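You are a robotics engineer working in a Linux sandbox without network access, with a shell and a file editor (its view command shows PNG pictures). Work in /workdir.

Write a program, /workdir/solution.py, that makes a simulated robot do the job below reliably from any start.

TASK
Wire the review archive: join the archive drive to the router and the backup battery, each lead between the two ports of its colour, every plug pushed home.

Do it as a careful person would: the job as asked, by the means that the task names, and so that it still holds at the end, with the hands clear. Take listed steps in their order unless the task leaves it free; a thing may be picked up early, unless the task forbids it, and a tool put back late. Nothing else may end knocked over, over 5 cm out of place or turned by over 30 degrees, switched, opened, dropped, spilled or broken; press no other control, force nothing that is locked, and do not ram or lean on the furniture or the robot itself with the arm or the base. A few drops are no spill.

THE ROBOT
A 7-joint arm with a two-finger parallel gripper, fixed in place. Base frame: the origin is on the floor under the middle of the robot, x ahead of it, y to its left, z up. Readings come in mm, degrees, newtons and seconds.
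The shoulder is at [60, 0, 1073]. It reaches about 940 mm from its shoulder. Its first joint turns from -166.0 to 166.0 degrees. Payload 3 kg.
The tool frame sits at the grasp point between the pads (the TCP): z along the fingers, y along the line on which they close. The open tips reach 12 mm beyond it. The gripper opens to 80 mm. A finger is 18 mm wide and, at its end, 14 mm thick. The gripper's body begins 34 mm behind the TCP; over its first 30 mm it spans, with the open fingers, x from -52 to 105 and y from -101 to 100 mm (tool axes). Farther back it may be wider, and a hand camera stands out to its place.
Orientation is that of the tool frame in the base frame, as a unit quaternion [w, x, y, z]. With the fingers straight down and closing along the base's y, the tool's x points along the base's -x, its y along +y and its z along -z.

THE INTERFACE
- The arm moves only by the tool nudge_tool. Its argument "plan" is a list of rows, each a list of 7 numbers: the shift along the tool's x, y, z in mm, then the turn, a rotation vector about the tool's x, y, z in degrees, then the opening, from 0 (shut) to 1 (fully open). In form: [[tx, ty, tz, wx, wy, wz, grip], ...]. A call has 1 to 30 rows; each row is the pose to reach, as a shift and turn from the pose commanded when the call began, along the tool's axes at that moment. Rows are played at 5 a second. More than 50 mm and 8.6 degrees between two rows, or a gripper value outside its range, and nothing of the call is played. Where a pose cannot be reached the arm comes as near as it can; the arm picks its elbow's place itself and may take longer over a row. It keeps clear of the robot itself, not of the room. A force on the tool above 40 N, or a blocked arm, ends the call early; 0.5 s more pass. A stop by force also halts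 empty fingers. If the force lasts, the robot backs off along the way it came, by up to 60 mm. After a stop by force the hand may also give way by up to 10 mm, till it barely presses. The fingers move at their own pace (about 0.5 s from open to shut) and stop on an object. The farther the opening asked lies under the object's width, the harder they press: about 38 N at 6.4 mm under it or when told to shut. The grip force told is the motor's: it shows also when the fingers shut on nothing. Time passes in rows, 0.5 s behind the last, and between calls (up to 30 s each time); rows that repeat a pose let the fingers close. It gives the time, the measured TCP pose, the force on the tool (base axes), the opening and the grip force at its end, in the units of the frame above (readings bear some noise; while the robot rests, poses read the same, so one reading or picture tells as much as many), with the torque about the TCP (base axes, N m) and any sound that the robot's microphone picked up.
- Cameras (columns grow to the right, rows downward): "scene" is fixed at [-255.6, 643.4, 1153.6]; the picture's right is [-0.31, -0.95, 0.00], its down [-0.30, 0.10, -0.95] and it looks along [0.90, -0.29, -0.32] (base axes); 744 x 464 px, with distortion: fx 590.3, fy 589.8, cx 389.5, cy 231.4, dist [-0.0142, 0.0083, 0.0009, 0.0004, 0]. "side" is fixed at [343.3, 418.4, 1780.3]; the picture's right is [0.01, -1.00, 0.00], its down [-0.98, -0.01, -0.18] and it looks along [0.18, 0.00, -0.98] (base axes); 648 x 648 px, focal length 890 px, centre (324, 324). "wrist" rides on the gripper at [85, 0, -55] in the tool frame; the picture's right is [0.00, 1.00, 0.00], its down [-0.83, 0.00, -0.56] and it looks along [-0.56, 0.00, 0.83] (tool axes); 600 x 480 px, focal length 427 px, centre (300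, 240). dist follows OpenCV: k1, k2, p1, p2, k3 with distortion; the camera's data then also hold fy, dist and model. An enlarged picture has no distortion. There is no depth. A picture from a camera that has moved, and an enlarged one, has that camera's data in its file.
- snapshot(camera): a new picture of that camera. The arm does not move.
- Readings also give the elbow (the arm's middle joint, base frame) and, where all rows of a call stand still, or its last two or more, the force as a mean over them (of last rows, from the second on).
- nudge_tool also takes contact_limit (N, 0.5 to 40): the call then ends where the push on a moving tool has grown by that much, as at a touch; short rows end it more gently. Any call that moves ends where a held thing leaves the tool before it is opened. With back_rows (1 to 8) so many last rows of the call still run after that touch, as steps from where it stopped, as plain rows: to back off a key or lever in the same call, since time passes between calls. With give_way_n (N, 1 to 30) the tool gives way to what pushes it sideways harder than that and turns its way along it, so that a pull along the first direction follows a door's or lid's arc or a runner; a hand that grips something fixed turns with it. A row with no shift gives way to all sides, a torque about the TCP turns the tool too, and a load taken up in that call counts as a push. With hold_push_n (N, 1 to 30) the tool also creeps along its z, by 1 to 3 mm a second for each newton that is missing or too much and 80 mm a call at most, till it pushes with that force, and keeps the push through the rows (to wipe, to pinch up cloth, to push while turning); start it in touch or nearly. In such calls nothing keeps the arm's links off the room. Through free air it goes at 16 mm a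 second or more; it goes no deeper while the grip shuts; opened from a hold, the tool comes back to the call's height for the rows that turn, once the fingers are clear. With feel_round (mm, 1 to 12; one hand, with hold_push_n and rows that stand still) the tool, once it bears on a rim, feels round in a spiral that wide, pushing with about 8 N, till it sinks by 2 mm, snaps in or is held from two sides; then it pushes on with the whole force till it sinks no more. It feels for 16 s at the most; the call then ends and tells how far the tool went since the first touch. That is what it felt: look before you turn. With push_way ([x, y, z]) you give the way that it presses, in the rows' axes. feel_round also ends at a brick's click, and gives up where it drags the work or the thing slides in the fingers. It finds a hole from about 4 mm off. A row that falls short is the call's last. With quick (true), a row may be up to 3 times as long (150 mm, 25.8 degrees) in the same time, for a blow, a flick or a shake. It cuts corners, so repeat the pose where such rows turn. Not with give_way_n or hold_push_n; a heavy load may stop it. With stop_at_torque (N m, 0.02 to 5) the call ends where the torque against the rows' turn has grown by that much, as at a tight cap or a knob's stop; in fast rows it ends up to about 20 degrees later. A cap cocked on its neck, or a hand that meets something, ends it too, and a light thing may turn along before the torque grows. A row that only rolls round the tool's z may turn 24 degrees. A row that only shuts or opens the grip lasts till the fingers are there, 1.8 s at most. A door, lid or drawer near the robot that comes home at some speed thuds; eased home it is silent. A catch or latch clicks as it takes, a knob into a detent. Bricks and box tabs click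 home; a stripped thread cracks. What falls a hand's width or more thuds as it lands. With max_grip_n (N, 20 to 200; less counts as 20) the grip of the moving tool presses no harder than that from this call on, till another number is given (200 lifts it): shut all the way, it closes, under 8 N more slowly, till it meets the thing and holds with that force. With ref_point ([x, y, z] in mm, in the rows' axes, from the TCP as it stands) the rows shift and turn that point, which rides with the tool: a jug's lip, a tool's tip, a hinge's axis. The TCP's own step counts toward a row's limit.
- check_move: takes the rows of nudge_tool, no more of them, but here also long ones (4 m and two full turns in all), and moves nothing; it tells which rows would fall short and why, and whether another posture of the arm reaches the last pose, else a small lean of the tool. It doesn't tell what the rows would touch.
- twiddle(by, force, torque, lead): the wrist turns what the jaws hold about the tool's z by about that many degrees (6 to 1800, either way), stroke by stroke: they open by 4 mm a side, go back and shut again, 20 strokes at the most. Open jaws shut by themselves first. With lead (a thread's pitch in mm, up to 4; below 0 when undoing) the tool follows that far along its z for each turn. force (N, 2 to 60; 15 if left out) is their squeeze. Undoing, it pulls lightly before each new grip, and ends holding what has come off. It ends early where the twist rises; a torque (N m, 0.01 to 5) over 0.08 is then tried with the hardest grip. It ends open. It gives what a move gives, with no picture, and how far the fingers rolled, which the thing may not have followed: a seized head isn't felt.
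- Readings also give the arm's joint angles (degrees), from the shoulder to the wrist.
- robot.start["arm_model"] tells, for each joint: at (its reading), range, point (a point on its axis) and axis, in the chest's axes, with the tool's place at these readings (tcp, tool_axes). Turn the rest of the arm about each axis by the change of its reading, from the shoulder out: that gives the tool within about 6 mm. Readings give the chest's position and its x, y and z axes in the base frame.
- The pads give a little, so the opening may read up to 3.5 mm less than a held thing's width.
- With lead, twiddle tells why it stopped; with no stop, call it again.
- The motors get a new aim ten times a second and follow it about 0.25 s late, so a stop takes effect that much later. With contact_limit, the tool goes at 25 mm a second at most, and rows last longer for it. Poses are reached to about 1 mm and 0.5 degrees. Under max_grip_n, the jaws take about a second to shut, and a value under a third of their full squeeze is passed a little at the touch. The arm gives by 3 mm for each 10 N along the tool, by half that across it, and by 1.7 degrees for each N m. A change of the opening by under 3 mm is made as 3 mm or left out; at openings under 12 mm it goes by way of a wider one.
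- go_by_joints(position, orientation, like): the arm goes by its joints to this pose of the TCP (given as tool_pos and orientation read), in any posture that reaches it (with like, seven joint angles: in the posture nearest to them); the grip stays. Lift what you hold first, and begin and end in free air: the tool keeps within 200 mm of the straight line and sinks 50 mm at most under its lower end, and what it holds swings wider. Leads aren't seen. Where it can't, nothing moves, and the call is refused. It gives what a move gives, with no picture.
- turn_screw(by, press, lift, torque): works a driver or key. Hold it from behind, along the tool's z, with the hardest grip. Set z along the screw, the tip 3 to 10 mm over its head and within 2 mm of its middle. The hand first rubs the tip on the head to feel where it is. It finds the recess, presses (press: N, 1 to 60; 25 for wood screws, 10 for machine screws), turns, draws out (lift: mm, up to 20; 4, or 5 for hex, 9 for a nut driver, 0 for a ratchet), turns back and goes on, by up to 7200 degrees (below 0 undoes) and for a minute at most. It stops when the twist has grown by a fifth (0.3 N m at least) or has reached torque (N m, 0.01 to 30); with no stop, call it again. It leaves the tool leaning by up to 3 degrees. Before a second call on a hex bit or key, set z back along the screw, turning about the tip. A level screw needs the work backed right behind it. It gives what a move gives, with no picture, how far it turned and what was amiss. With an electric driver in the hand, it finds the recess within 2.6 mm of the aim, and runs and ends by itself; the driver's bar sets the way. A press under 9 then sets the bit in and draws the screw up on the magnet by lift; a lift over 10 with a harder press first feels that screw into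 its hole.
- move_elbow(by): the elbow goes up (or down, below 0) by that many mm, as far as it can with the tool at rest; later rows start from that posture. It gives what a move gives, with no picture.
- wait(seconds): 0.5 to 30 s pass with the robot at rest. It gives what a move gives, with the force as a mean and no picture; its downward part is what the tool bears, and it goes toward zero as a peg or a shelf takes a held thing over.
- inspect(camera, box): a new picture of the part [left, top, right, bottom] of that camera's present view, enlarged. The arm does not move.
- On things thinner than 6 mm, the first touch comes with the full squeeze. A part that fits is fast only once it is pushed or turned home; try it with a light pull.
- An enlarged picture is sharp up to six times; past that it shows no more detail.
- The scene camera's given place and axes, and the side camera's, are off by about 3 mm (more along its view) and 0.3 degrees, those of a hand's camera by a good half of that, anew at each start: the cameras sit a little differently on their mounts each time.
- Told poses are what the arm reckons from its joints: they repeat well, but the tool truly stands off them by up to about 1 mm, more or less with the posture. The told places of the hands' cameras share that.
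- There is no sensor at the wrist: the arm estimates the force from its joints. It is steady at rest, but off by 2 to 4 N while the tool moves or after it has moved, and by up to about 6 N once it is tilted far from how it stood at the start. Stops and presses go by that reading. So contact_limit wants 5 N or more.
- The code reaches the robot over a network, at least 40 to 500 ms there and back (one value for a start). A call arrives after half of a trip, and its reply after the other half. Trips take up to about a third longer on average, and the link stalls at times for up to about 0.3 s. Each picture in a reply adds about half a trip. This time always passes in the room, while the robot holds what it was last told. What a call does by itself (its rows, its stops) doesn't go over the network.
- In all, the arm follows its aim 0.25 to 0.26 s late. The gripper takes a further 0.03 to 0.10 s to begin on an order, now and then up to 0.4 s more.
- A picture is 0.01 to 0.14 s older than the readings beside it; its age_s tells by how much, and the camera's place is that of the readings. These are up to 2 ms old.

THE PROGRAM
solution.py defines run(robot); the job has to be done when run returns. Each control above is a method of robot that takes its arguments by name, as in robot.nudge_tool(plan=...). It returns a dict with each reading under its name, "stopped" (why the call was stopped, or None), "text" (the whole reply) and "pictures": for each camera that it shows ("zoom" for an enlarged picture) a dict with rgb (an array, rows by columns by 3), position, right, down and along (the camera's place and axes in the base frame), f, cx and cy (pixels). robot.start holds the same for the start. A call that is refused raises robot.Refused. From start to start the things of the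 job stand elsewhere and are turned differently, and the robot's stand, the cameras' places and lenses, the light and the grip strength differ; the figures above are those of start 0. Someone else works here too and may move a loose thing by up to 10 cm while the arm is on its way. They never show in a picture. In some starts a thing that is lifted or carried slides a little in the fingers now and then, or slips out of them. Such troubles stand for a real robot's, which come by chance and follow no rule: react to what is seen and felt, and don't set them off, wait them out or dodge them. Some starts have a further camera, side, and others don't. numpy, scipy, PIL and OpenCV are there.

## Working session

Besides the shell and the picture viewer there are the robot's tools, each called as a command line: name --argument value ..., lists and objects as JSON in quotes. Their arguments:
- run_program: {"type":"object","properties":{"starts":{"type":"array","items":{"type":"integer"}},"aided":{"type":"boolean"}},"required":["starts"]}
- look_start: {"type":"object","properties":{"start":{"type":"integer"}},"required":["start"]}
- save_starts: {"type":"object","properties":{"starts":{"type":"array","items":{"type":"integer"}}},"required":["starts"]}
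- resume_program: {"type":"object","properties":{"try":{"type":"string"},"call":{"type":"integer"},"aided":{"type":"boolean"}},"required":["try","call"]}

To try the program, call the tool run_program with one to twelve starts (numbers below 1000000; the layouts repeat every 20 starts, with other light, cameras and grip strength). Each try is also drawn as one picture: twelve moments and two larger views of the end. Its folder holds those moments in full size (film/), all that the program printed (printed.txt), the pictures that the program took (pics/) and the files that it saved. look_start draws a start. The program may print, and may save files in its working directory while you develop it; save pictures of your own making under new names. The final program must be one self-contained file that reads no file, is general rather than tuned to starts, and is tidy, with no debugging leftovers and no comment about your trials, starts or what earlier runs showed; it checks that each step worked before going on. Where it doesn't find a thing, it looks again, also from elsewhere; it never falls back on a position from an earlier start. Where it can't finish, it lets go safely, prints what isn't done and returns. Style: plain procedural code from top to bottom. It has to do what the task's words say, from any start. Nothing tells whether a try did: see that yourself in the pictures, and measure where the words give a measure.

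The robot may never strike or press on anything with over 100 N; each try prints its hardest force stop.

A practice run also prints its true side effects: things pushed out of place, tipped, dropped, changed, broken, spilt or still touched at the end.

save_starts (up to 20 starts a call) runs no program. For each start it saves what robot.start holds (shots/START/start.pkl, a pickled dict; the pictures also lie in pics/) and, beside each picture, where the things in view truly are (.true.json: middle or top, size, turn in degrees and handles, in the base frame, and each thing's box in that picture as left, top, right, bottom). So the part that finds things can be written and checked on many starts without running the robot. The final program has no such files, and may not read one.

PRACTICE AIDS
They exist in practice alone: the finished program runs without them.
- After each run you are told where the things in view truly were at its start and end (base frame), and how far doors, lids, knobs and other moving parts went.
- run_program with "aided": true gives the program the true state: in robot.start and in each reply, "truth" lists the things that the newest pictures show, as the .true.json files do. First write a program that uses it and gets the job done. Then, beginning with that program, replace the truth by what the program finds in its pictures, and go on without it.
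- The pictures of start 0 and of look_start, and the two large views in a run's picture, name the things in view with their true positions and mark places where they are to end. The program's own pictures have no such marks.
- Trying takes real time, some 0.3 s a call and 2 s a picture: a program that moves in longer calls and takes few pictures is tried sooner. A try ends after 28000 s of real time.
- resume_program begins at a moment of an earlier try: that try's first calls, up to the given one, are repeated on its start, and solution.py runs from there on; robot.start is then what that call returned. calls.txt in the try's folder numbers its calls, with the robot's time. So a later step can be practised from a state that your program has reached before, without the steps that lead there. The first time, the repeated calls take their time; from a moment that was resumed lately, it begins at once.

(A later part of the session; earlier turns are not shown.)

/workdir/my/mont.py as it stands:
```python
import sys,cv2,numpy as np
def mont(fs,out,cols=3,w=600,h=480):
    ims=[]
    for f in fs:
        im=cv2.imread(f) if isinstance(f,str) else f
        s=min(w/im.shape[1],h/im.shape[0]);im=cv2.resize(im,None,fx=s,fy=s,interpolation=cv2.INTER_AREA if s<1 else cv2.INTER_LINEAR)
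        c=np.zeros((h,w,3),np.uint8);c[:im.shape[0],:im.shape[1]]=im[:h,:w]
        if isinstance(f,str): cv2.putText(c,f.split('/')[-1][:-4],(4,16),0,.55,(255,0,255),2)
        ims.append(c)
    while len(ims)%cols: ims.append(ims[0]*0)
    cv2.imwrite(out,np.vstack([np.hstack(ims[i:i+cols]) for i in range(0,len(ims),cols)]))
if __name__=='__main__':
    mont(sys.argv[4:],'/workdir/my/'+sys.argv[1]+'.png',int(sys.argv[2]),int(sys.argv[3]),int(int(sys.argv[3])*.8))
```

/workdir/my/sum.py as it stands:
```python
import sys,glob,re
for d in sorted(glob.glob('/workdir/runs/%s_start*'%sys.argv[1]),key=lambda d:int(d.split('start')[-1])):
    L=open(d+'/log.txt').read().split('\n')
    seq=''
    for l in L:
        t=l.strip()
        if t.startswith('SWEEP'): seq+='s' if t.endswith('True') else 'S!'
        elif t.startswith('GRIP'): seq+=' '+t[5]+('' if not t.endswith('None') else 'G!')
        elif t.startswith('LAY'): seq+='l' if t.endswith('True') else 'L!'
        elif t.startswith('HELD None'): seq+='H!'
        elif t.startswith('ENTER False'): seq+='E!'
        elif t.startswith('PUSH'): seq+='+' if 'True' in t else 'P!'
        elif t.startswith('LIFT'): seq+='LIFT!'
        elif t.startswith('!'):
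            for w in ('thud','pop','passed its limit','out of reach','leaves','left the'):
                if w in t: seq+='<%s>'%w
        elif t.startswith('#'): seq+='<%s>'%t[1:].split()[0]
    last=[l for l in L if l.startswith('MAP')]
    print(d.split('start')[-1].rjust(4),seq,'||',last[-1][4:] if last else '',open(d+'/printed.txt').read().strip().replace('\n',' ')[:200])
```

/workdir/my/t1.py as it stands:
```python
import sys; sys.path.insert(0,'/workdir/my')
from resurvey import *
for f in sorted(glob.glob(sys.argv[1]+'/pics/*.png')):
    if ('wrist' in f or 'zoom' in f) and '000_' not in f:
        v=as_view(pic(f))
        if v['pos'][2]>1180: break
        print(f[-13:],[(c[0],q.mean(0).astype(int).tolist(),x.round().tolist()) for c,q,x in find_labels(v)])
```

```bash
cd /workdir; python3 my/sum.py 031 | sed 's/<ODD>/°/g'
```

```text
2002  g<thud><DROP>l gl°s° bl gls b+ b+ g<thud><DROP>H!ls g+ g+ r+ r<DROP>H!l r+ || 17 t=824  | in: b0.1 b1.0 g1.0 r0.8 g1.6 r0.6 
2006  r<thud><DROP>l rls g<thud><DROP>ls b<thud><DROP>lss bls b+ b+ g+ g+ r+ r+ || 18 t=803  | in: b0.8 b0.3 g1.1 r-0.4 g-0.5 r-1.6 
2007  rl gls b<thud><DROP>ls b+ b+ g<thud><DROP>H!l g+ g+ r<thud><DROP>H!lss r+ r+ || 17 t=796  | in: b1.4 b0.2 g0.5 r-0.1 g-2.1 r1.0 
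2009 s rl rl bl b+ b+ g+ g+ r<thud><DROP>H!lsss r<thud><DROP>H!ls r<thud><DROP>H!lss r+ r+ || 21 t=1106  | in: b-0.8 b1.8 g1.4 r2.5 g1.5 r1.7 
2010  r<thud><DROP>l rl rls g<thud><DROP>l g<thud><DROP>l gl°°s°° b+° g+ g+ b+ r+ r+ || 16 t=764  | in: b-1.5 b1.7 g1.6 r2.0 g-1.7 r1.8 
2012  r<thud><DROP>l rls g<thud><DROP>ls bls b+ b+ g<thud><DROP>H!l g+ g+ r+ r+ || 16 t=774  | in: b-1.0 b1.5 g0.0 r0.5 g0.8 r-0.2 
2015  r<thud><DROP>l rls gls bls b+ b+ g<thud><DROP>H!l g+ r+ g<thud><DROP>H!l g+ r+ || 17 t=802  | in: b-2.8 b0.6 g0.2 r0.6 g0.4 r0.8 
2017 °°°°°°<passed its limit>°°°°°° rG!°°°°°° rG!°°°°°° rG!°°°°°° gG!°°°°°° gG!°°°°°° gG!°°°°°° bG!°°°°°°S!°°°°°° bG!°°°°°°°°°°°°°°°°°°°°°°°°<TUG>°°°°°° gG!°°°°°° gG!°°°°°° gG!°°°°°°°°°°°°°°°°°°°°°°°°<TUG>°°°°°° rG!°°°°°° rG!°°°°°° rG!°°°°°°°°°°°°°°°°°°°°°°°°<TUG>°°°°°° gG!°°°°°° gG!°°°°°° gG!°°°°°°°°°°°°°°°°°°°°°°°°<TUG>°°°°°° rG!°°°°°° rG!°°°°°° rG!°°°°°°°°°°°°°°°°°°°°°°°°<TUG>°°°°°° gG!°°°°°° gG!°°°°°°°°°°°°°°°°°°°°°°°°<TUG>°°°°°° rG!°°°°°° rG!°°°°°°°°°°°°°°°°°°°°°°°°<TUG>°°°°°°°°°°°°°°°°°°°°°°°°<TUG>°°°°°°°°°°°°°°°°°°°°°°°° || 62 t=1327 b(-272,117,6)102 b(58,44,6)-81 g(220,129,6)-89 g(-160,140,6)86 r(-262,233,6)94 r(112,177,6)-85 | in:  Not done: the blue lead is not pushed home in both of its ports. Not done: the green lead is not pushed home in both of its ports. Not done: the red lead is not pushed home in both of its ports.
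```

```bash
cd /workdir && head -22 runs/031_start2017/log.txt | cut -c1-200; python3 my/t1.py runs/031_start2017 | cut -c1-330; python3 my/mont.py a 4 450 $(ls runs/031_start2017/pics/*{wrist,zoom}.png | sort | sed -n 2,17p)
```

```text
mount [-2.72 -8.06  4.94 -0.24  0.1   0.12] desk 728.9 yaw 45.0 z [777.4, 777.1, 776.5, 776.5, 776.5, 776.8, 777.7] y [1.1, 0.1, -1.1, -1.0, -0.9, -0.2, 2.0]
MAP 1 t=43 b(-272,115,6)102 b(59,43,6)-81 g(220,129,6)-89 g(-159,141,6)90 r(-261,233,6)98 r(112,177,6)-81 | in: 
  #ODD blue (-275,111,17) d=12 90 [740.0, 753.0]
  #ODD blue (61,38,17) d=12 90 [740.0, 753.0]
  #ODD green (-159,136,17) d=12 90 [740.0, 753.0]
  #ODD green (220,123,17) d=12 90 [740.0, 753.0]
  #ODD red (-263,227,17) d=12 90 [740.0, 753.0]
  #ODD red (114,172,17) d=12 90 [740.0, 753.0]
     ! (199,199,26) t=51 F [-1.7, -0.9, -0.3] op 4.1 stopped in row 8: the force on the tool passed its limit at  []
MAP 2 t=67 b(58,43,6)-77 b(-272,115,6)102 g(220,129,6)-89 g(-158,141,6)94 r(113,177,6)-81 r(-262,233,6)98 | in: 
  #ODD blue (-275,111,17) d=12 90 [740.0, 753.0]
  #ODD blue (61,38,17) d=12 90 [740.0, 753.0]
  #ODD green (-159,136,17) d=12 90 [740.0, 753.0]
  #ODD green (220,123,17) d=12 90 [740.0, 753.0]
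  #ODD red (-263,227,17) d=12 90 [740.0, 753.0]
  #ODD red (114,172,17) d=12 90 [740.0, 753.0]
     fit 2 [ 0.3  4.2 -0.3] [ 1.9 -0.5 -0.1] 0.87
     ! (106,173,26) t=81 F [0.6, -0.8, 2.1] op 34.2 stopped in row 7: the force on the tool changed by as much a []
  GRIP r(113,177,6)-81 [15.0, 2.2, 6.0, 34.0] op 34.2 None
MAP 3 t=98 b(58,44,6)-77 b(-273,115,6)102 g(220,129,6)-89 g(-159,140,6)90 r(-262,232,6)98 r(112,177,6)-81 | in: 
  #ODD blue (-275,111,17) d=12 90 [740.0, 753.0]
  #ODD blue (61,38,17) d=13 90 [740.0, 753.0]
003_wrist.png [('b', [409, 371], [446.0, 593.0, 782.0, 46.0]), ('b', [288, 371], [511.0, 501.0, 793.0, 45.0]), ('g', [33, 371], [683.0, 348.0, 786.0, 46.0]), ('g', [221, 371], [551.0, 459.0, 794.0, 46.0])]
005_wrist.png [('b', [196, 372], [443.0, 588.0, 785.0, 45.0]), ('y', [272, 382], [406.0, 656.0, 774.0, 45.0])]
008_wrist.png [('g', [252, 390], [687.0, 348.0, 784.0, 45.0]), ('g', [432, 367], [553.0, 454.0, 794.0, 45.0]), ('r', [186, 398], [732.0, 297.0, 786.0, 46.0]), ('r', [366, 375], [593.0, 413.0, 795.0, 46.0])]
010_wrist.png [('b', [97, 311], [444.0, 589.0, 785.0, 45.0]), ('y', [277, 311], [396.0, 640.0, 784.0, 45.0])]
013_wrist.png [('b', [298, 349], [444.0, 588.0, 786.0, 45.0])]
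/014_zoom.png [('b', [300, 245], [443.0, 588.0, 786.0, 45.0])]
016_wrist.png [('b', [298, 355], [518.0, 507.0, 788.0, 46.0]), ('g', [170, 355], [560.0, 467.0, 787.0, 46.0])]
/017_zoom.png [('b', [298, 237], [521.0, 510.0, 786.0, 45.0])]
019_wrist.png [('b', [435, 346], [520.0, 507.0, 787.0, 46.0]), ('g', [301, 345], [561.0, 465.0, 787.0, 43.0]), ('r', [166, 344], [603.0, 424.0, 787.0, 44.0])]
/020_zoom.png [('g', [306, 247], [563.0, 467.0, 786.0, 45.0])]
023_wrist.png [('b', [412, 320], [519.0, 510.0, 788.0, 45.0]), ('g', [297, 357], [560.0, 468.0, 788.0, 45.0]), ('r', [212, 384], [602.0, 427.0, 788.0, 45.0])]
/024_zoom.png [('g', [295, 254], [564.0, 469.0, 786.0, 45.0])]
026_wrist.png [('b', [387, 383], [522.0, 501.0, 788.0, 46.0]), ('g', [304, 355], [563.0, 461.0, 788.0, 45.0]), ('r', [191, 317], [605.0, 422.0, 787.0, 46.0])]
/027_zoom.png [('g', [327, 245], [563.0, 466.0, 786.0, 45.0])]
030_wrist.png [('g', [429, 345], [562.0, 464.0, 787.0, 45.0]), ('r', [298, 346], [604.0, 423.0, 787.0, 45.0])]
/031_zoom.png [('r', [301, 246], [605.0, 424.0, 786.0, 45.0])]
033_wrist.png [('g', [306, 344], [684.0, 347.0, 786.0, 45.0])]
/034_zoom.png [('g', [318, 246], [684.0, 347.0, 786.0, 45.0])]
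037_wrist.png [('r', [297, 349], [734.0, 298.0, 785.0, 45.0])]
/038_zoom.png [('r', [298, 252], [733.0, 298.0, 786.0, 45.0])]
```

View /workdir/my/a.png

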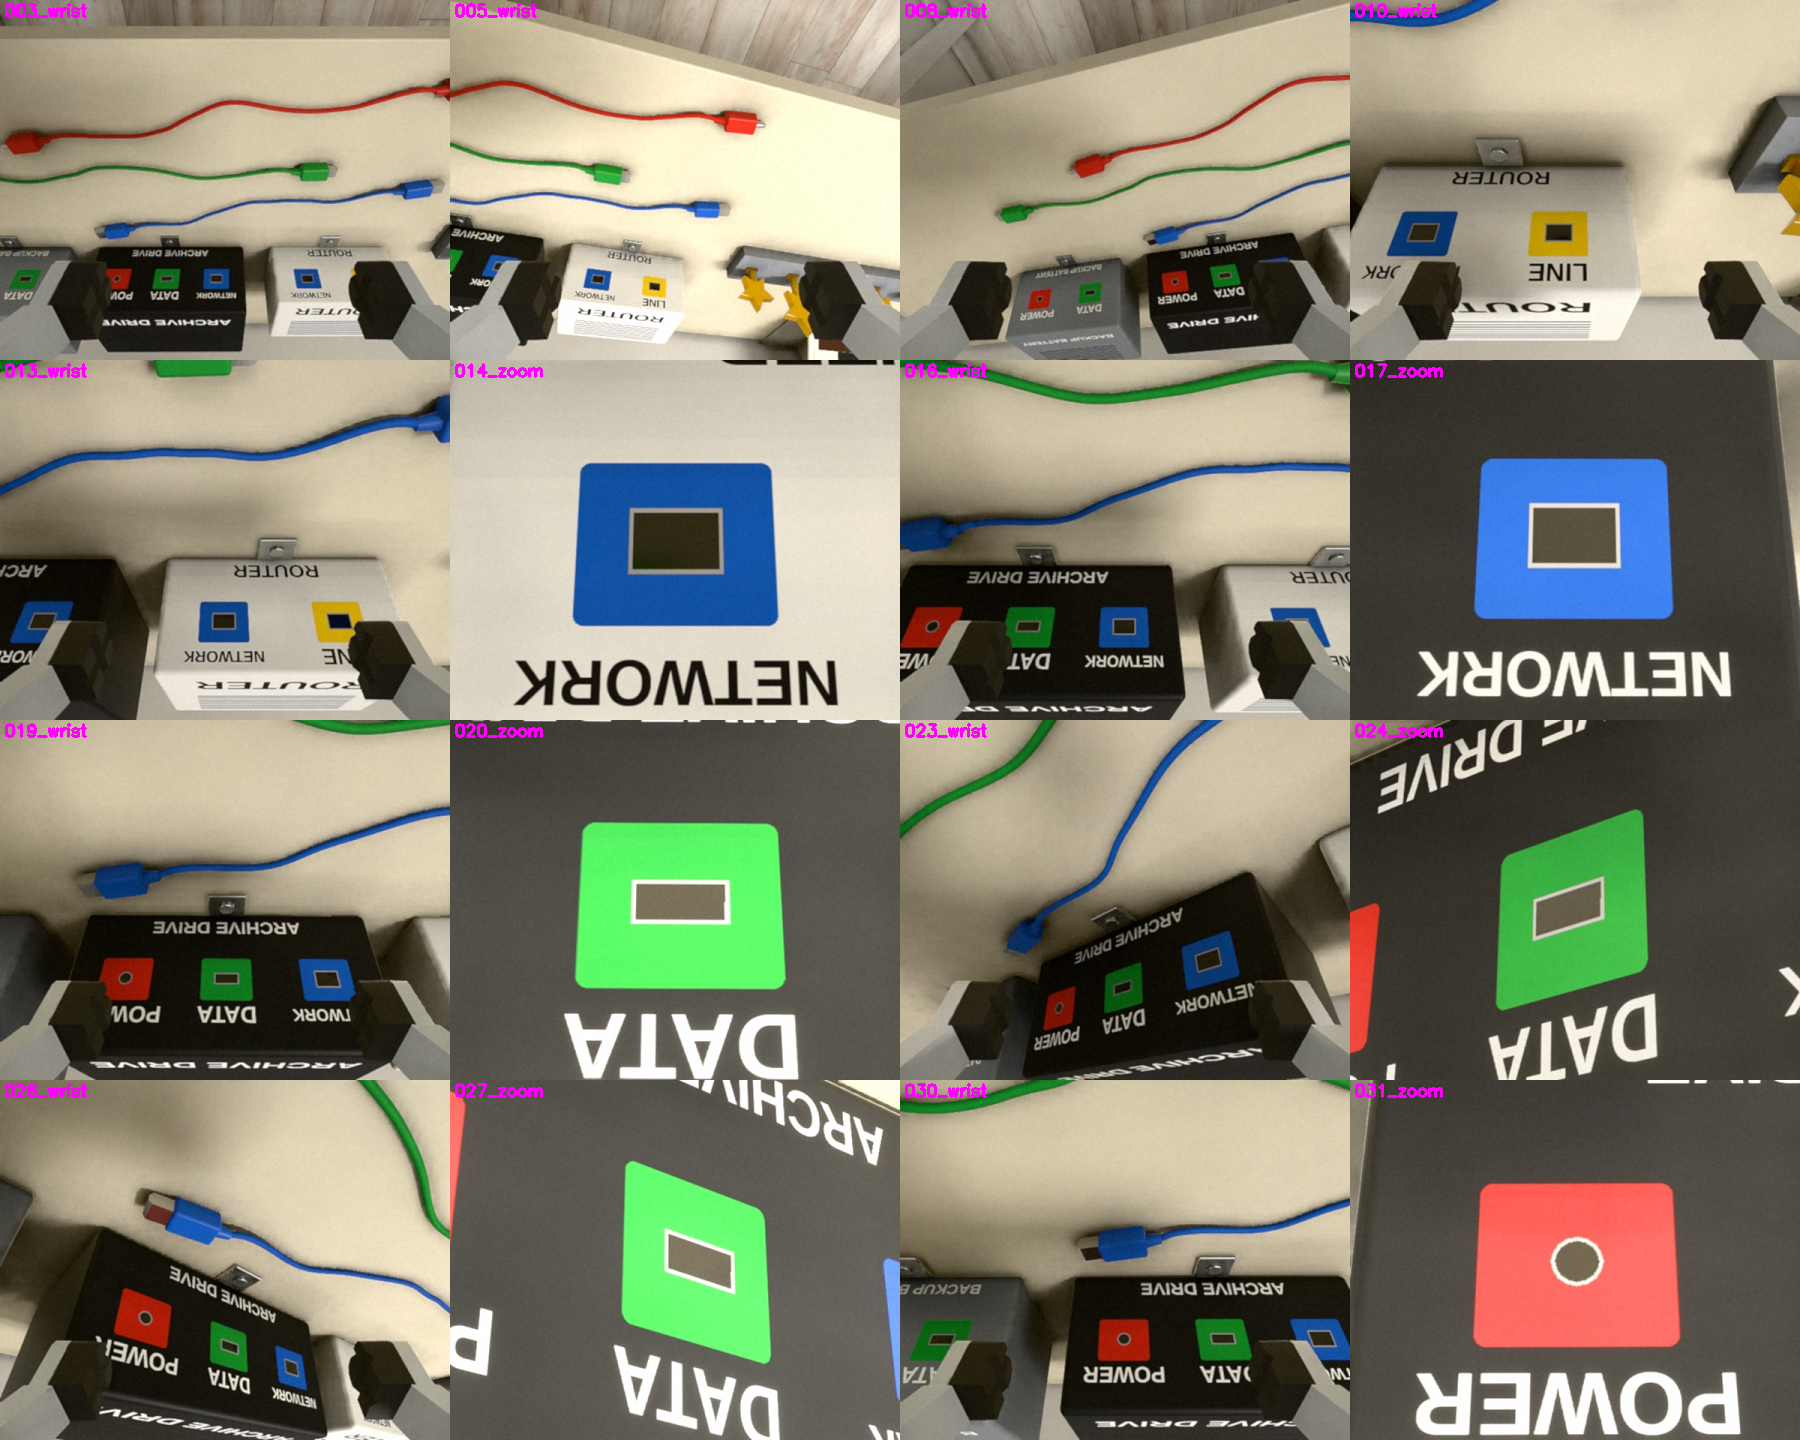

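```bash
cd /workdir && cat build.sh && wc -l src/*.py && cat src/00_head.py src/10_geometry.py src/20_arm.py
```

```text
#!/bin/bash
cd /workdir; cat src/[0-9]*.py > my/lib.py; cp my/lib.py solution.py
[ "$1" = final ] || cat src/dev.py >> solution.py
python3 -c "import solution" 
   39 src/00_head.py
   41 src/10_geometry.py
   87 src/20_arm.py
   79 src/30_camera.py
  150 src/40_ports.py
  123 src/50_map.py
  121 src/55_survey.py
  189 src/60_plan.py
  301 src/70_act.py
   53 src/dev.py
   27 src/x_drag.py
   11 src/x_drop.py
    5 src/x_maps.py
   18 src/x_probe.py
   21 src/x_scramble.py
   14 src/x_survey.py
 1279 total
"""Wire the review archive: plug each lead into the two ports of its colour.

Lengths are in mm, angles in degrees, places in the base frame. The ports are measured once with
the hand camera. Then, plug by plug: map the desk from above, choose a plug, grip it, measure how
it sits in the fingers, push it home and check the seat.
"""
from collections import Counter

import cv2
import numpy as np
from scipy.optimize import least_squares
from scipy.spatial.transform import Rotation

UP = np.array([0.0, 0.0, 1.0])
SHOULDER = np.array([60.0, 0.0, 1073.0])
CAMERA = np.array([85.0, 0.0, -55.0])  # the hand camera in the tool frame
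ROLLS = (-190.0, 105.0)             # how far the wrist is turned at the most
FINGER_LEAD = 13.0                  # how far the leaning hand stands out ahead of the TCP
GIVE = 0.24                         # mm by which the arm gives to each newton
LEADS = ("blue", "green", "red")

LABEL = np.array([30.0, 26.0])      # width and height of a port's coloured square
PORT_HEIGHT = 48.0                  # middle of a port above the desk
DESK_DEPTH = 250.0                  # from the devices' fronts to the desk's edge
DESK_REACH = 520.0                  # how far along the desk leads are looked for
WALLS = 560.0                       # how far along the desk the hand may go
ARCH = 170.0                        # how far out a connected lead arches
OUTER_LANE = 215.0                  # a lead that lies this far out is clear of the arches
BOX_HEIGHT = 96.0                   # the tallest of the devices
BODY = np.array([26.0, 16.0, 13.0])  # length, width and height of a plug's body
BODY_ROUNDING = 1.5
HELD_WIDTH = 15.1                   # the opening that is read with a plug in the fingers
TIP_DROP = 0.6                      # a held plug's tip rides this far under the measured line of its body
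NOSE_UP = (2.5, 5.0, 0.0)           # a plug's pitch, try by try; the push tips it down
HOME_GAP = 4.5                      # a plug that shows farther out of its port than this is not home
CORD = 4.0
SLEEVE = 10.0                       # length of the strain relief behind the body
TIP = {"blue": 13.0, "green": 9.0, "red": 10.0}


# ---------------------------------------------------------------- geometry

def unit(v):
    v = np.asarray(v, float)
    return v / np.linalg.norm(v)


def level(yaw):
    """The horizontal direction with this bearing."""
    return np.array([np.cos(np.radians(yaw)), np.sin(np.radians(yaw)), 0.0])


def bearing(v):
    return float(np.degrees(np.arctan2(v[1], v[0])))


def wrap(angle):
    return (angle + 180.0) % 360.0 - 180.0


def turned(vector):
    return Rotation.from_rotvec(np.array(vector, float), degrees=True).as_matrix()


def turn_of(matrix):
    return Rotation.from_matrix(matrix).as_rotvec(degrees=True)


def flat_axes(yaw):
    """Axes of a level thing: x along the bearing, y to its left, z up."""
    return turned([0.0, 0.0, yaw])


def hand_axes(yaw, tilt):
    """Tool axes: the camera behind, the fingers down and leaning towards the bearing by tilt."""
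    return flat_axes(yaw) @ turned([0.0, 180.0 - tilt, 0.0])


def hand_yaw(axes):
    return bearing(np.cross(axes[:, 1], UP))


# ---------------------------------------------------------------- moving

def measured_pose(reply):
    w, x, y, z = reply["orientation"]
    return np.array(reply["tool_pos"], float), Rotation.from_quat([x, y, z, w]).as_matrix()


def take_reading(job, reply):
    """Note a move's reply and what was heard; True if it ran to its end.

    Where the arm has stopped, or stands elsewhere without being pushed there, that is its aim from now on.
    """
    job["reply"] = reply
    for line in reply["text"].splitlines():
        if line.startswith("heard"):
            job["sounds"].update(sound for sound in ("snap", "pop") if sound in line)
    pos, axes = measured_pose(reply)
    aim, aim_axes = job["aim"]
    miss, twist = np.linalg.norm(pos - aim), np.linalg.norm(turn_of(axes @ aim_axes.T))
    reached = not reply["stopped"] and "out of reach" not in reply["text"] and miss < 20.0
    if not reached or (np.linalg.norm(reply["ft_force"]) < 4.0 and (miss > 3.0 or twist > 1.2)):
        job["aim"] = (pos, axes if twist > 1.0 else aim_axes)
    return reached


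def rows_through(start, poses, grip, step):
    """Rows for nudge_tool along straight lines from start through the poses."""
    origin, origin_axes = pos, axes = start
    rows = []
    for goal, goal_axes in poses:
        turn = turn_of(axes.T @ goal_axes)
        count = int(max(1, np.ceil(np.linalg.norm(goal - pos) / step), np.ceil(np.linalg.norm(turn) / 8.0)))
        for share in np.arange(1, count + 1) / count:
            shift = origin_axes.T @ (pos + share * (goal - pos) - origin)
            rows.append([*shift, *turn_of(origin_axes.T @ axes @ turned(share * turn)), grip])
        pos, axes = goal, goal_axes
    return np.array(rows)


def travel(job, poses, opening=None, step=40.0, **options):
    """Move through the poses with the fingers this far apart; True if the last one was reached."""
    if opening is not None:
        job["grip"] = opening / 80.0
    origin, origin_axes = job["aim"]
    rows = rows_through(job["aim"], poses, job["grip"], step)
    stops = [(origin + origin_axes @ row[:3], origin_axes @ turned(row[3:6])) for row in rows]
    for first in range(0, len(stops), 20):
        part = stops[first:first + 20]
        plan = rows_through(job["aim"], part, job["grip"], 49.0)
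        reply = job["robot"].nudge_tool(plan=plan[:30].tolist(), **options)
        job["aim"] = part[-1]
        if not take_reading(job, reply):
            return False
    return True


def move(job, pos, axes=None, **options):
    return travel(job, [(np.asarray(pos, float), job["aim"][1] if axes is None else axes)], **options)


def set_opening(job, opening):
    move(job, job["aim"][0], opening=opening)
    return job["reply"]["opening"]


def rise(job, height):
    """Go straight up until the TCP is at least this high."""
    pos = job["aim"][0]
    return pos[2] > height - 3.0 or move(job, [pos[0], pos[1], height])


def swing_to(job, pos, axes):
    """Go by joints through free air, into the posture with the elbow up; True if the pose was reached."""
    azimuth, wanted = bearing(pos - SHOULDER), wrist_roll(pos, hand_yaw(axes))
    roll = np.clip(wanted, ROLLS[0] + 15.0, ROLLS[1] - 15.0)
    easy = turned(UP * (wanted - roll)) @ axes
    x, y, z, w = Rotation.from_matrix(easy).as_quat()
    try:
        reply = job["robot"].go_by_joints(position=pos.tolist(), orientation=[w, x, y, z],
                                          like=[azimuth, 15.0, 0.0, 110.0, 0.0, 50.0, float(roll)])
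    except job["robot"].Refused:
        return move(job, pos, axes)
    job["aim"] = (pos, easy)
    return take_reading(job, reply) and (roll == wanted or move(job, pos, axes))
```

```bash
cd /workdir && cat src/30_camera.py src/40_ports.py src/55_survey.py
```

```text
# ---------------------------------------------------------------- cameras

def as_view(picture):
    """A picture with its camera's axes as one matrix: columns right, down, along."""
    axes = np.column_stack([picture["right"], picture["down"], picture["along"]])
    return {"rgb": picture["rgb"], "pos": np.array(picture["position"], float),
            "axes": Rotation.from_matrix(axes).as_matrix(), "f": picture["f"],
            "centre": np.array([picture["cx"], picture["cy"]]) - 0.5}


def remounted(view, mount):
    """The view with a correction of the camera's mount: a shift and a turn in its own axes."""
    return {**view, "pos": view["pos"] + view["axes"] @ mount[:3], "axes": view["axes"] @ turned(mount[3:])}


def project(view, points):
    local = (np.asarray(points, float) - view["pos"]) @ view["axes"]
    return view["centre"] + view["f"] * local[..., :2] / np.maximum(local[..., 2:], 1e-3)


def rays(view, pixels):
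    flat = (np.asarray(pixels, float) - view["centre"]) / view["f"]
    return np.concatenate([flat, np.ones_like(flat[..., :1])], axis=-1) @ view["axes"].T


def at_height(view, pixels, z):
    ray = rays(view, pixels)
    return view["pos"] + ray * (z - view["pos"][2]) / np.minimum(ray[..., 2:], -1e-3)


def snapshot(job):
    return remounted(as_view(job["robot"].snapshot(camera="wrist")["pictures"]["wrist"]), job["mount"])


def enlarged(job, view, pixel, width):
    """An enlargement of the hand camera's present view, so many pixels wide round this pixel."""
    size = np.array(view["rgb"].shape[1::-1])
    span = np.round(size * min(1.0, width / size[0]))
    corner = np.clip(np.round(pixel - span / 2), 0, size - span)
    reply = job["robot"].inspect(camera="wrist", box=[int(v) for v in (*corner, *(corner + span))])
    return remounted(as_view(reply["pictures"]["zoom"]), job["mount"])


def sample(image, pixels):
    """The image's values at these pixels, which may lie between whole ones."""
    grid = np.asarray(pixels, np.float32)
    flat = grid.reshape(-1, grid.shape[-2], 2)
    values = cv2.remap(image, flat, None, cv2.INTER_LINEAR, borderMode=cv2.BORDER_REPLICATE)
    return values.reshape(grid.shape[:-1] + image.shape[2:])


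def chroma(rgb, colour):
    """By how much each pixel leans to the colour."""
    red, green, blue = np.moveaxis(rgb.astype(np.float32), -1, 0)
    if colour == "yellow":
        return np.minimum(red, green) - blue
    if colour == "red":
        return red - np.maximum(green, blue)
    return green - np.maximum(red, blue) if colour == "green" else blue - np.maximum(red, green)


def colour_mask(rgb, colour):
    purity = chroma(rgb, colour) / (rgb.max(axis=-1) + 25.0)
    if colour == "red":
        return (purity > 0.30) & (chroma(rgb, "yellow") < 0.4 * chroma(rgb, "red"))
    return purity > {"yellow": 0.42, "green": 0.20, "blue": 0.22}[colour]


def edge_offsets(image, pixels, normals, reach):
    """How far along each outward normal the image falls off most steeply, and how steeply."""
    steps = np.linspace(-reach, reach, 41)
    profile = sample(image, pixels[:, None] + steps[:, None] * normals[:, None])
    fall = np.maximum(profile[:, :-2] - profile[:, 2:], 0.0)
    steepest = fall.max(axis=1, keepdims=True)
    near = np.abs(np.arange(fall.shape[1]) - fall.argmax(axis=1)[:, None]) <= 6
    weight = np.maximum(fall - 0.4 * steepest, 0.0) * near + 1e-6
    return weight @ steps[1:-1] / weight.sum(axis=1), steepest[:, 0]


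# ---------------------------------------------------------------- finding the ports

def sharp_corners(image, quad):
    """The corners of a coloured square, from straight lines through its four edges."""
    lines = []
    for start, end in zip(quad, np.roll(quad, -1, axis=0)):
        along = unit(end - start)
        normal = np.array([along[1], -along[0]])
        pixels = start + np.linspace(0.18, 0.82, 24)[:, None] * (end - start)
        reach = max(2.0, 0.05 * np.sqrt(cv2.contourArea(quad.astype(np.float32))))
        offsets, _ = edge_offsets(image, pixels, np.tile(normal, (len(pixels), 1)), reach)
        edge = (pixels + offsets[:, None] * normal).astype(np.float32)
        dx, dy, x, y = cv2.fitLine(edge, cv2.DIST_HUBER, 0.5, 0.01, 0.01).ravel()
        lines.append(np.cross([x, y, 1.0], [x + dx, y + dy, 1.0]))
    corners = np.cross(np.roll(lines, 1, axis=0), lines)
    return corners[:, :2] / corners[:, 2:]


def label_corners(port):
    """Top left, top right, bottom right and bottom left, as seen from in front of the port."""
    offsets = np.array([[0, 1, 1], [0, -1, 1], [0, -1, -1], [0, 1, -1]]) * [0.0, *LABEL / 2]
    return port[:3] + offsets @ flat_axes(port[3]).T


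def find_labels(view):
    """The port labels that show whole: (colour, corner pixels, [x, y, z, bearing into the port])."""
    found = []
    size = np.array(view["rgb"].shape[1::-1])
    for colour in (*LEADS, "yellow"):
        mask = colour_mask(view["rgb"], colour).astype(np.uint8)
        image = cv2.GaussianBlur(chroma(view["rgb"], colour), (0, 0), 0.8)
        for contour in cv2.findContours(mask, cv2.RETR_EXTERNAL, cv2.CHAIN_APPROX_NONE)[0]:
            area = cv2.contourArea(contour)
            if area < 200:
                continue
            quad = cv2.approxPolyN(cv2.convexHull(contour).astype(np.float32), 4).reshape(-1, 2).astype(float)
            if len(quad) != 4 or area < 0.86 * cv2.contourArea(quad.astype(np.float32)):
                continue
            middle = quad.mean(axis=0, keepdims=True)
            has_socket = sample(image, middle)[0] < 0.65 * sample(image, middle + 0.65 * (quad - middle)).min()
            if not has_socket or quad.min() < 3 or (size - quad).min() < 4:
                continue
            quad = sharp_corners(image, quad)
            ray = rays(view, quad)
            rise_of = ray[:, 2] / np.linalg.norm(ray[:, :2], axis=1)
            quad = np.roll(quad, -int(np.argmax(rise_of + np.roll(rise_of, -1))), axis=0)
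            ray = rays(view, quad.mean(axis=0))
            guess = [*view["pos"] + ray * view["f"] * LABEL[0] / np.linalg.norm(quad[1] - quad[0]), bearing(ray)]
            fit = least_squares(lambda port: (project(view, label_corners(port)) - quad).ravel(), guess)
            if np.abs(fit.fun).max() < 0.5 + 0.025 * np.sqrt(area):
                found.append((colour, quad, fit.x))
    return found


def note_labels(ports, view):
    """Add the view's labels to the ports that they belong to, or as new ports."""
    for colour, quad, guess in find_labels(view):
        same = [port for port in ports if port["colour"] == colour and np.linalg.norm(
            project(view, port["pos"]) - quad.mean(axis=0)) < 1.3 * np.linalg.norm(quad[1] - quad[0])]
        if same:
            same[0]["seen"].append((view, quad))
        else:
            ports.append({"colour": colour, "pos": guess[:3], "yaw": guess[3], "seen": [(view, quad)],
                          "plug": None, "home": False})


def adjust_ports(ports, mount_slack, height=None):
    """Fit all ports, and the camera's mount, to all that was seen of them; returns the mount."""
    def misfit(values):
        errors = [values[:6] / mount_slack]
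        for port, place in zip(ports, values[6:].reshape(-1, 4)):
            for view, quad in port["seen"]:
                error = (project(remounted(view, values[:6]), label_corners(place)) - quad).ravel()
                outward = unit((quad - quad.mean(axis=0)).ravel())  # blur changes the size, so trust it less
                errors.append((error - 0.8 * (error @ outward) * outward) / (0.12 + 0.0004 * view["f"]))
        if height is not None:
            errors.append(np.repeat(values[8::4] - height, 9) / 1.5)
        return np.concatenate(errors)

    guess = np.concatenate([np.zeros(6)] + [[*port["pos"], port["yaw"]] for port in ports])
    values = least_squares(misfit, guess, loss="soft_l1", x_scale="jac", max_nfev=60).x
    for port, place in zip(ports, values[6:].reshape(-1, 4)):
        port["pos"], port["yaw"] = place[:3], place[3]
    return values[:6]


def all_ports_seen(ports):
    return all(sum(port["colour"] == colour for port in ports) >= 2 for colour in LEADS)


def work_place(job):
    """Roughly where the coloured things are, from the fixed camera."""
    view = as_view(job["robot"].snapshot(camera="scene")["pictures"]["scene"])
    pos = job["aim"][0]
    rows, columns = np.nonzero(colour_mask(view["rgb"], "green") | colour_mask(view["rgb"], "blue"))
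    pixels = np.column_stack([columns, rows]) if len(rows) > 30 else view["centre"][None]
    return np.median(at_height(view, pixels, pos[2] - 300.0), axis=0)


def spot_ports(job):
    """Look along the desk from well above until two ports of each colour have shown."""
    ports = []
    middle = work_place(job)
    azimuth, distance = bearing(middle), np.linalg.norm(middle[:2])
    for swing, nearer in ((0, 0), (15, 0), (-15, 0), (0, 90), (30, 40), (-30, 40), (0, -90), (50, 0), (-50, 0)):
        ahead = level(azimuth + swing)
        pos = ahead * np.clip(distance - 190.0 + nearer, 380.0, 640.0) + UP * (middle[2] + 220.0)
        swing_to(job, pos, hand_axes(azimuth + swing, 10.0))
        note_labels(ports, snapshot(job))
        if swing < 0 and all_ports_seen(ports):
            break
    if ports:
        adjust_ports(ports, np.full(6, 1e-3))
    return ports


def survey_ports(job):
    """Measure every port from close by, in the posture that will plug it; True if all are there."""
    ports = spot_ports(job)
    if not ports:
        return False
    frame = flat_axes(np.median([port["yaw"] for port in ports]))
    across, (depth, _, height) = -frame[:, 1], np.median([port["pos"] @ frame for port in ports], axis=0)
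    ports = sorted((port for port in ports if np.hypot(*(port["pos"] @ frame)[::2] - [depth, height]) < 50.0),
                   key=lambda p: p["pos"] @ across)
    for port in ports:
        for skew in (0.0, -40.0, 40.0) if port is ports[len(ports) // 2] else (0.0,):
            pos = port["pos"] - (85.0 + abs(skew) / 3) * level(port["yaw"] + skew) + UP * (height + 55.0 - port["pos"][2])
            axes = hand_axes(port["yaw"] + skew, 18.0)
            travel(job, [(np.array([pos[0], pos[1], job["aim"][0][2]]), axes), (pos, axes)])
            view = snapshot(job)
            note_labels(ports, view)
            if port["colour"] in LEADS:
                note_labels(ports, enlarged(job, view, project(view, port["pos"]), 150))
        adjust_ports(ports, np.full(6, 1e-3))
    job["ports"] = sorted((port for port in ports if len(port["seen"]) > 1), key=lambda p: p["pos"] @ across)
    settle_ports(job)
    return all_ports_seen(job["ports"])


def settle_ports(job, desk=None):
    """Fit the ports and the camera's mount, to the desk's height if that is known, and lay out the row."""
    ports = job["ports"]
    slack = np.array([1.5, 1.5, 2.5, 0.2, 0.2, 0.2])
    job["mount"] = adjust_ports(ports, slack, None if desk is None else desk + PORT_HEIGHT)
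    middle = np.mean([port["pos"] for port in ports], axis=0)
    job["desk"] = middle[2] - PORT_HEIGHT if desk is None else desk
    job["yaw"] = float(np.mean([port["yaw"] for port in ports]))
    job["origin"], job["row"] = np.array([middle[0], middle[1], job["desk"]]), flat_axes(job["yaw"] + 90.0)


# ---------------------------------------------------------------- the state of the desk

def cord_points(job):
    """Points along the leads, by colour: each coloured pixel at the height where the views agree best."""
    heights = np.arange(2.0, 66.0, 3.0)
    frame = np.float32([[0, 0], [400, 0], [400, 300], [0, 300]])
    images = [np.dstack([view["masks"][colour] for colour in LEADS]).astype(np.float32) for view in job["views"]]
    found = {colour: [] for colour in LEADS}
    for view, image in zip(job["views"], images):
        rows, columns, kinds = np.nonzero(image * (np.indices(image.shape[:2]).sum(axis=0) % 2)[..., None])
        overlaps = []
        for height in heights:
            places = at_height(view, frame, job["desk"] + height)
            warps = [cv2.warpPerspective(picture, cv2.getPerspectiveTransform(
                np.float32(project(other, places)), frame), image.shape[1::-1], borderValue=(0.5, 0.5, 0.5))
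                for other, picture in zip(job["views"], images) if other is not view]
            overlaps.append(cv2.blur(image * sum(warps), (11, 11))[rows, columns, kinds] * (1.0 - 0.002 * height))
        height = heights[np.argmax(overlaps, axis=0)]
        height[height < 7.0] = CORD / 2
        points = at_height(view, np.column_stack([columns, rows]), job["desk"] + height[:, None])
        x, y, _ = in_row(job, points).T
        wanted = (np.abs(x) < DESK_REACH) & (y > 8.0) & (y < DESK_DEPTH + 60.0)
        for kind, colour in enumerate(LEADS):
            mine = points[wanted & (kinds == kind)]
            found[colour].append(mine[filled(job, colour + " wide", mine)])
    return {colour: np.concatenate(parts) for colour, parts in found.items()}


def plug_points(plug):
    """Points that fill a plug's body and tip."""
    half = BODY / 2
    points = grid((-half[0], half[0] + TIP[plug["colour"]], 14), (-half[1], half[1], 6), (-half[2], half[2], 5))
    return plug["pos"] + points @ plug["axes"].T


def seated_plug(port, gap=0.0):
    """The plug as it sits in the port, with this gap between its body and the device."""
    axes = flat_axes(port["yaw"])
    return {"colour": port["colour"], "pos": port["pos"] - (BODY[0] / 2 + gap) * axes[:, 0], "axes": axes}


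def plug_in_port(job, port):
    """The plug that sticks in the port, with its gap, or None."""
    plug = seated_plug(port, 3.0)
    if filled(job, port["colour"], plug["pos"] + grid((-9, -3, 4), (-5, 5, 5), (0, 0, 1)) @ plug["axes"].T).mean() < 0.6:
        return None
    pos, _, _ = fit_plug(in_sight(job["views"], plug["pos"]), port["colour"], plug["pos"], plug["axes"],
                         np.array([5.0, 0.5, 0.5, 0.5, 0.5, 0.5]), reaches=(5.0, 3.0, 2.0))
    gap = (port["pos"] - pos) @ plug["axes"][:, 0] - BODY[0] / 2
    return {**seated_plug(port, gap), "gap": gap}


def in_sight(views, point):
    return [view for view in views
            if (np.abs(project(view, point) - view["centre"]) < np.array(view["rgb"].shape[1::-1]) / 2 - 20).all()]


def firm_points(job):
    """Points on all that the hand must keep off: devices, brackets, walls, seated plugs and ornaments."""
    places = np.sort(in_row(job, np.array([port["pos"] for port in job["ports"]]))[:, 0])
    beyond = np.where(np.diff(places)[[0, -1]] < 85.0, 40.0, 110.0)  # a device has two ports at least
    span = (places[0] - beyond[0], places[-1] + beyond[1], 125)
    devices = np.concatenate([grid(span, (0, 0, 1), (0, BOX_HEIGHT, 20)), grid(span, (-60, 0, 8), (BOX_HEIGHT,) * 2 + (1,)),
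                              grid(span, (0, 20, 4), (7, 7, 1)),
                              grid((-WALLS, WALLS, 2), (-60, DESK_DEPTH + 60, 38), (0, 160, 17))])
    space = from_row(job, *grid((-DESK_REACH, DESK_REACH, 150), (-40, DESK_DEPTH, 42), (8, 120, 15)).T)
    seated = [plug_points(port["plug"]) for port in job["ports"] if port["plug"]]
    return np.concatenate([from_row(job, *devices.T), space[filled(job, "yellow", space)], *seated])


def map_desk(job, shift=0.0):
    """Look at the desk from three places above it, and note plugs, cords and obstacles."""
    set_opening(job, 4.0)
    side = np.sign(in_row(job, job["aim"][0])[0] + 0.5)
    job["views"] = []
    for x, y, tilt in ((170.0 * side, 220.0, -15.0), (0.0, 420.0, 6.0), (-170.0 * side, 220.0, -15.0)):
        axes = hand_axes(job["yaw"], tilt)
        swing_to(job, from_row(job, x + shift, y + abs(shift) / 2, 470.0) - axes @ CAMERA, axes)
        job["views"].append(with_masks(snapshot(job)))
    read_map(job)


def read_map(job):
    """A plug is home once it has snapped in. That is checked if one was heard to pop, or too many lie about."""
    job["plugs"] = []
    for colour in LEADS:
        plugs, ports = loose_plugs(job, colour), ports_of(job, colour)
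        in_doubt = "pop" in job["sounds"] or len(plugs) + sum(port["home"] for port in ports) > 2
        for port in ports:
            port["plug"] = plug_in_port(job, port)
            if in_doubt and (not port["plug"] or port["plug"]["gap"] > HOME_GAP):
                port["home"] = False
            if port["home"] and not port["plug"]:
                port["plug"] = {**seated_plug(port), "gap": 0.0}
        job["plugs"] += plugs[:len(empty_ports(job, colour))]
    job["sounds"].clear()
    job["cords"] = cord_points(job)
    job["firm"] = firm_points(job)


def ports_of(job, colour):
    return [port for port in job["ports"] if port["colour"] == colour]


def empty_ports(job, colour):
    return [port for port in ports_of(job, colour) if not port["plug"]]


def feel_desk(job):
    """Touch a free spot of the desk, and fit the ports and the camera's mount to its true height."""
    spots = from_row(job, *grid((-200, 200, 21), (110, 210, 11), (0, 0, 1)).T)
    things = np.concatenate(list(job["cords"].values()))
    spot = spots[np.argmax([np.linalg.norm((things - spot)[:, :2], axis=1).min(initial=60.0) for spot in spots])]
    axes = hand_axes(job["yaw"], 15.0)
    swing_to(job, spot + UP * 250.0, axes)
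    move(job, spot + UP * 60.0, opening=4.0)
    clear = move(job, spot + UP * (tip_depth(axes) + 7.0), step=5.0, contact_limit=8.0)
    if clear and not move(job, spot + UP * (tip_depth(axes) - 8.0), step=1.0, contact_limit=6.0):
        settle_ports(job, job["reply"]["tool_pos"][2] - tip_depth(axes))
```

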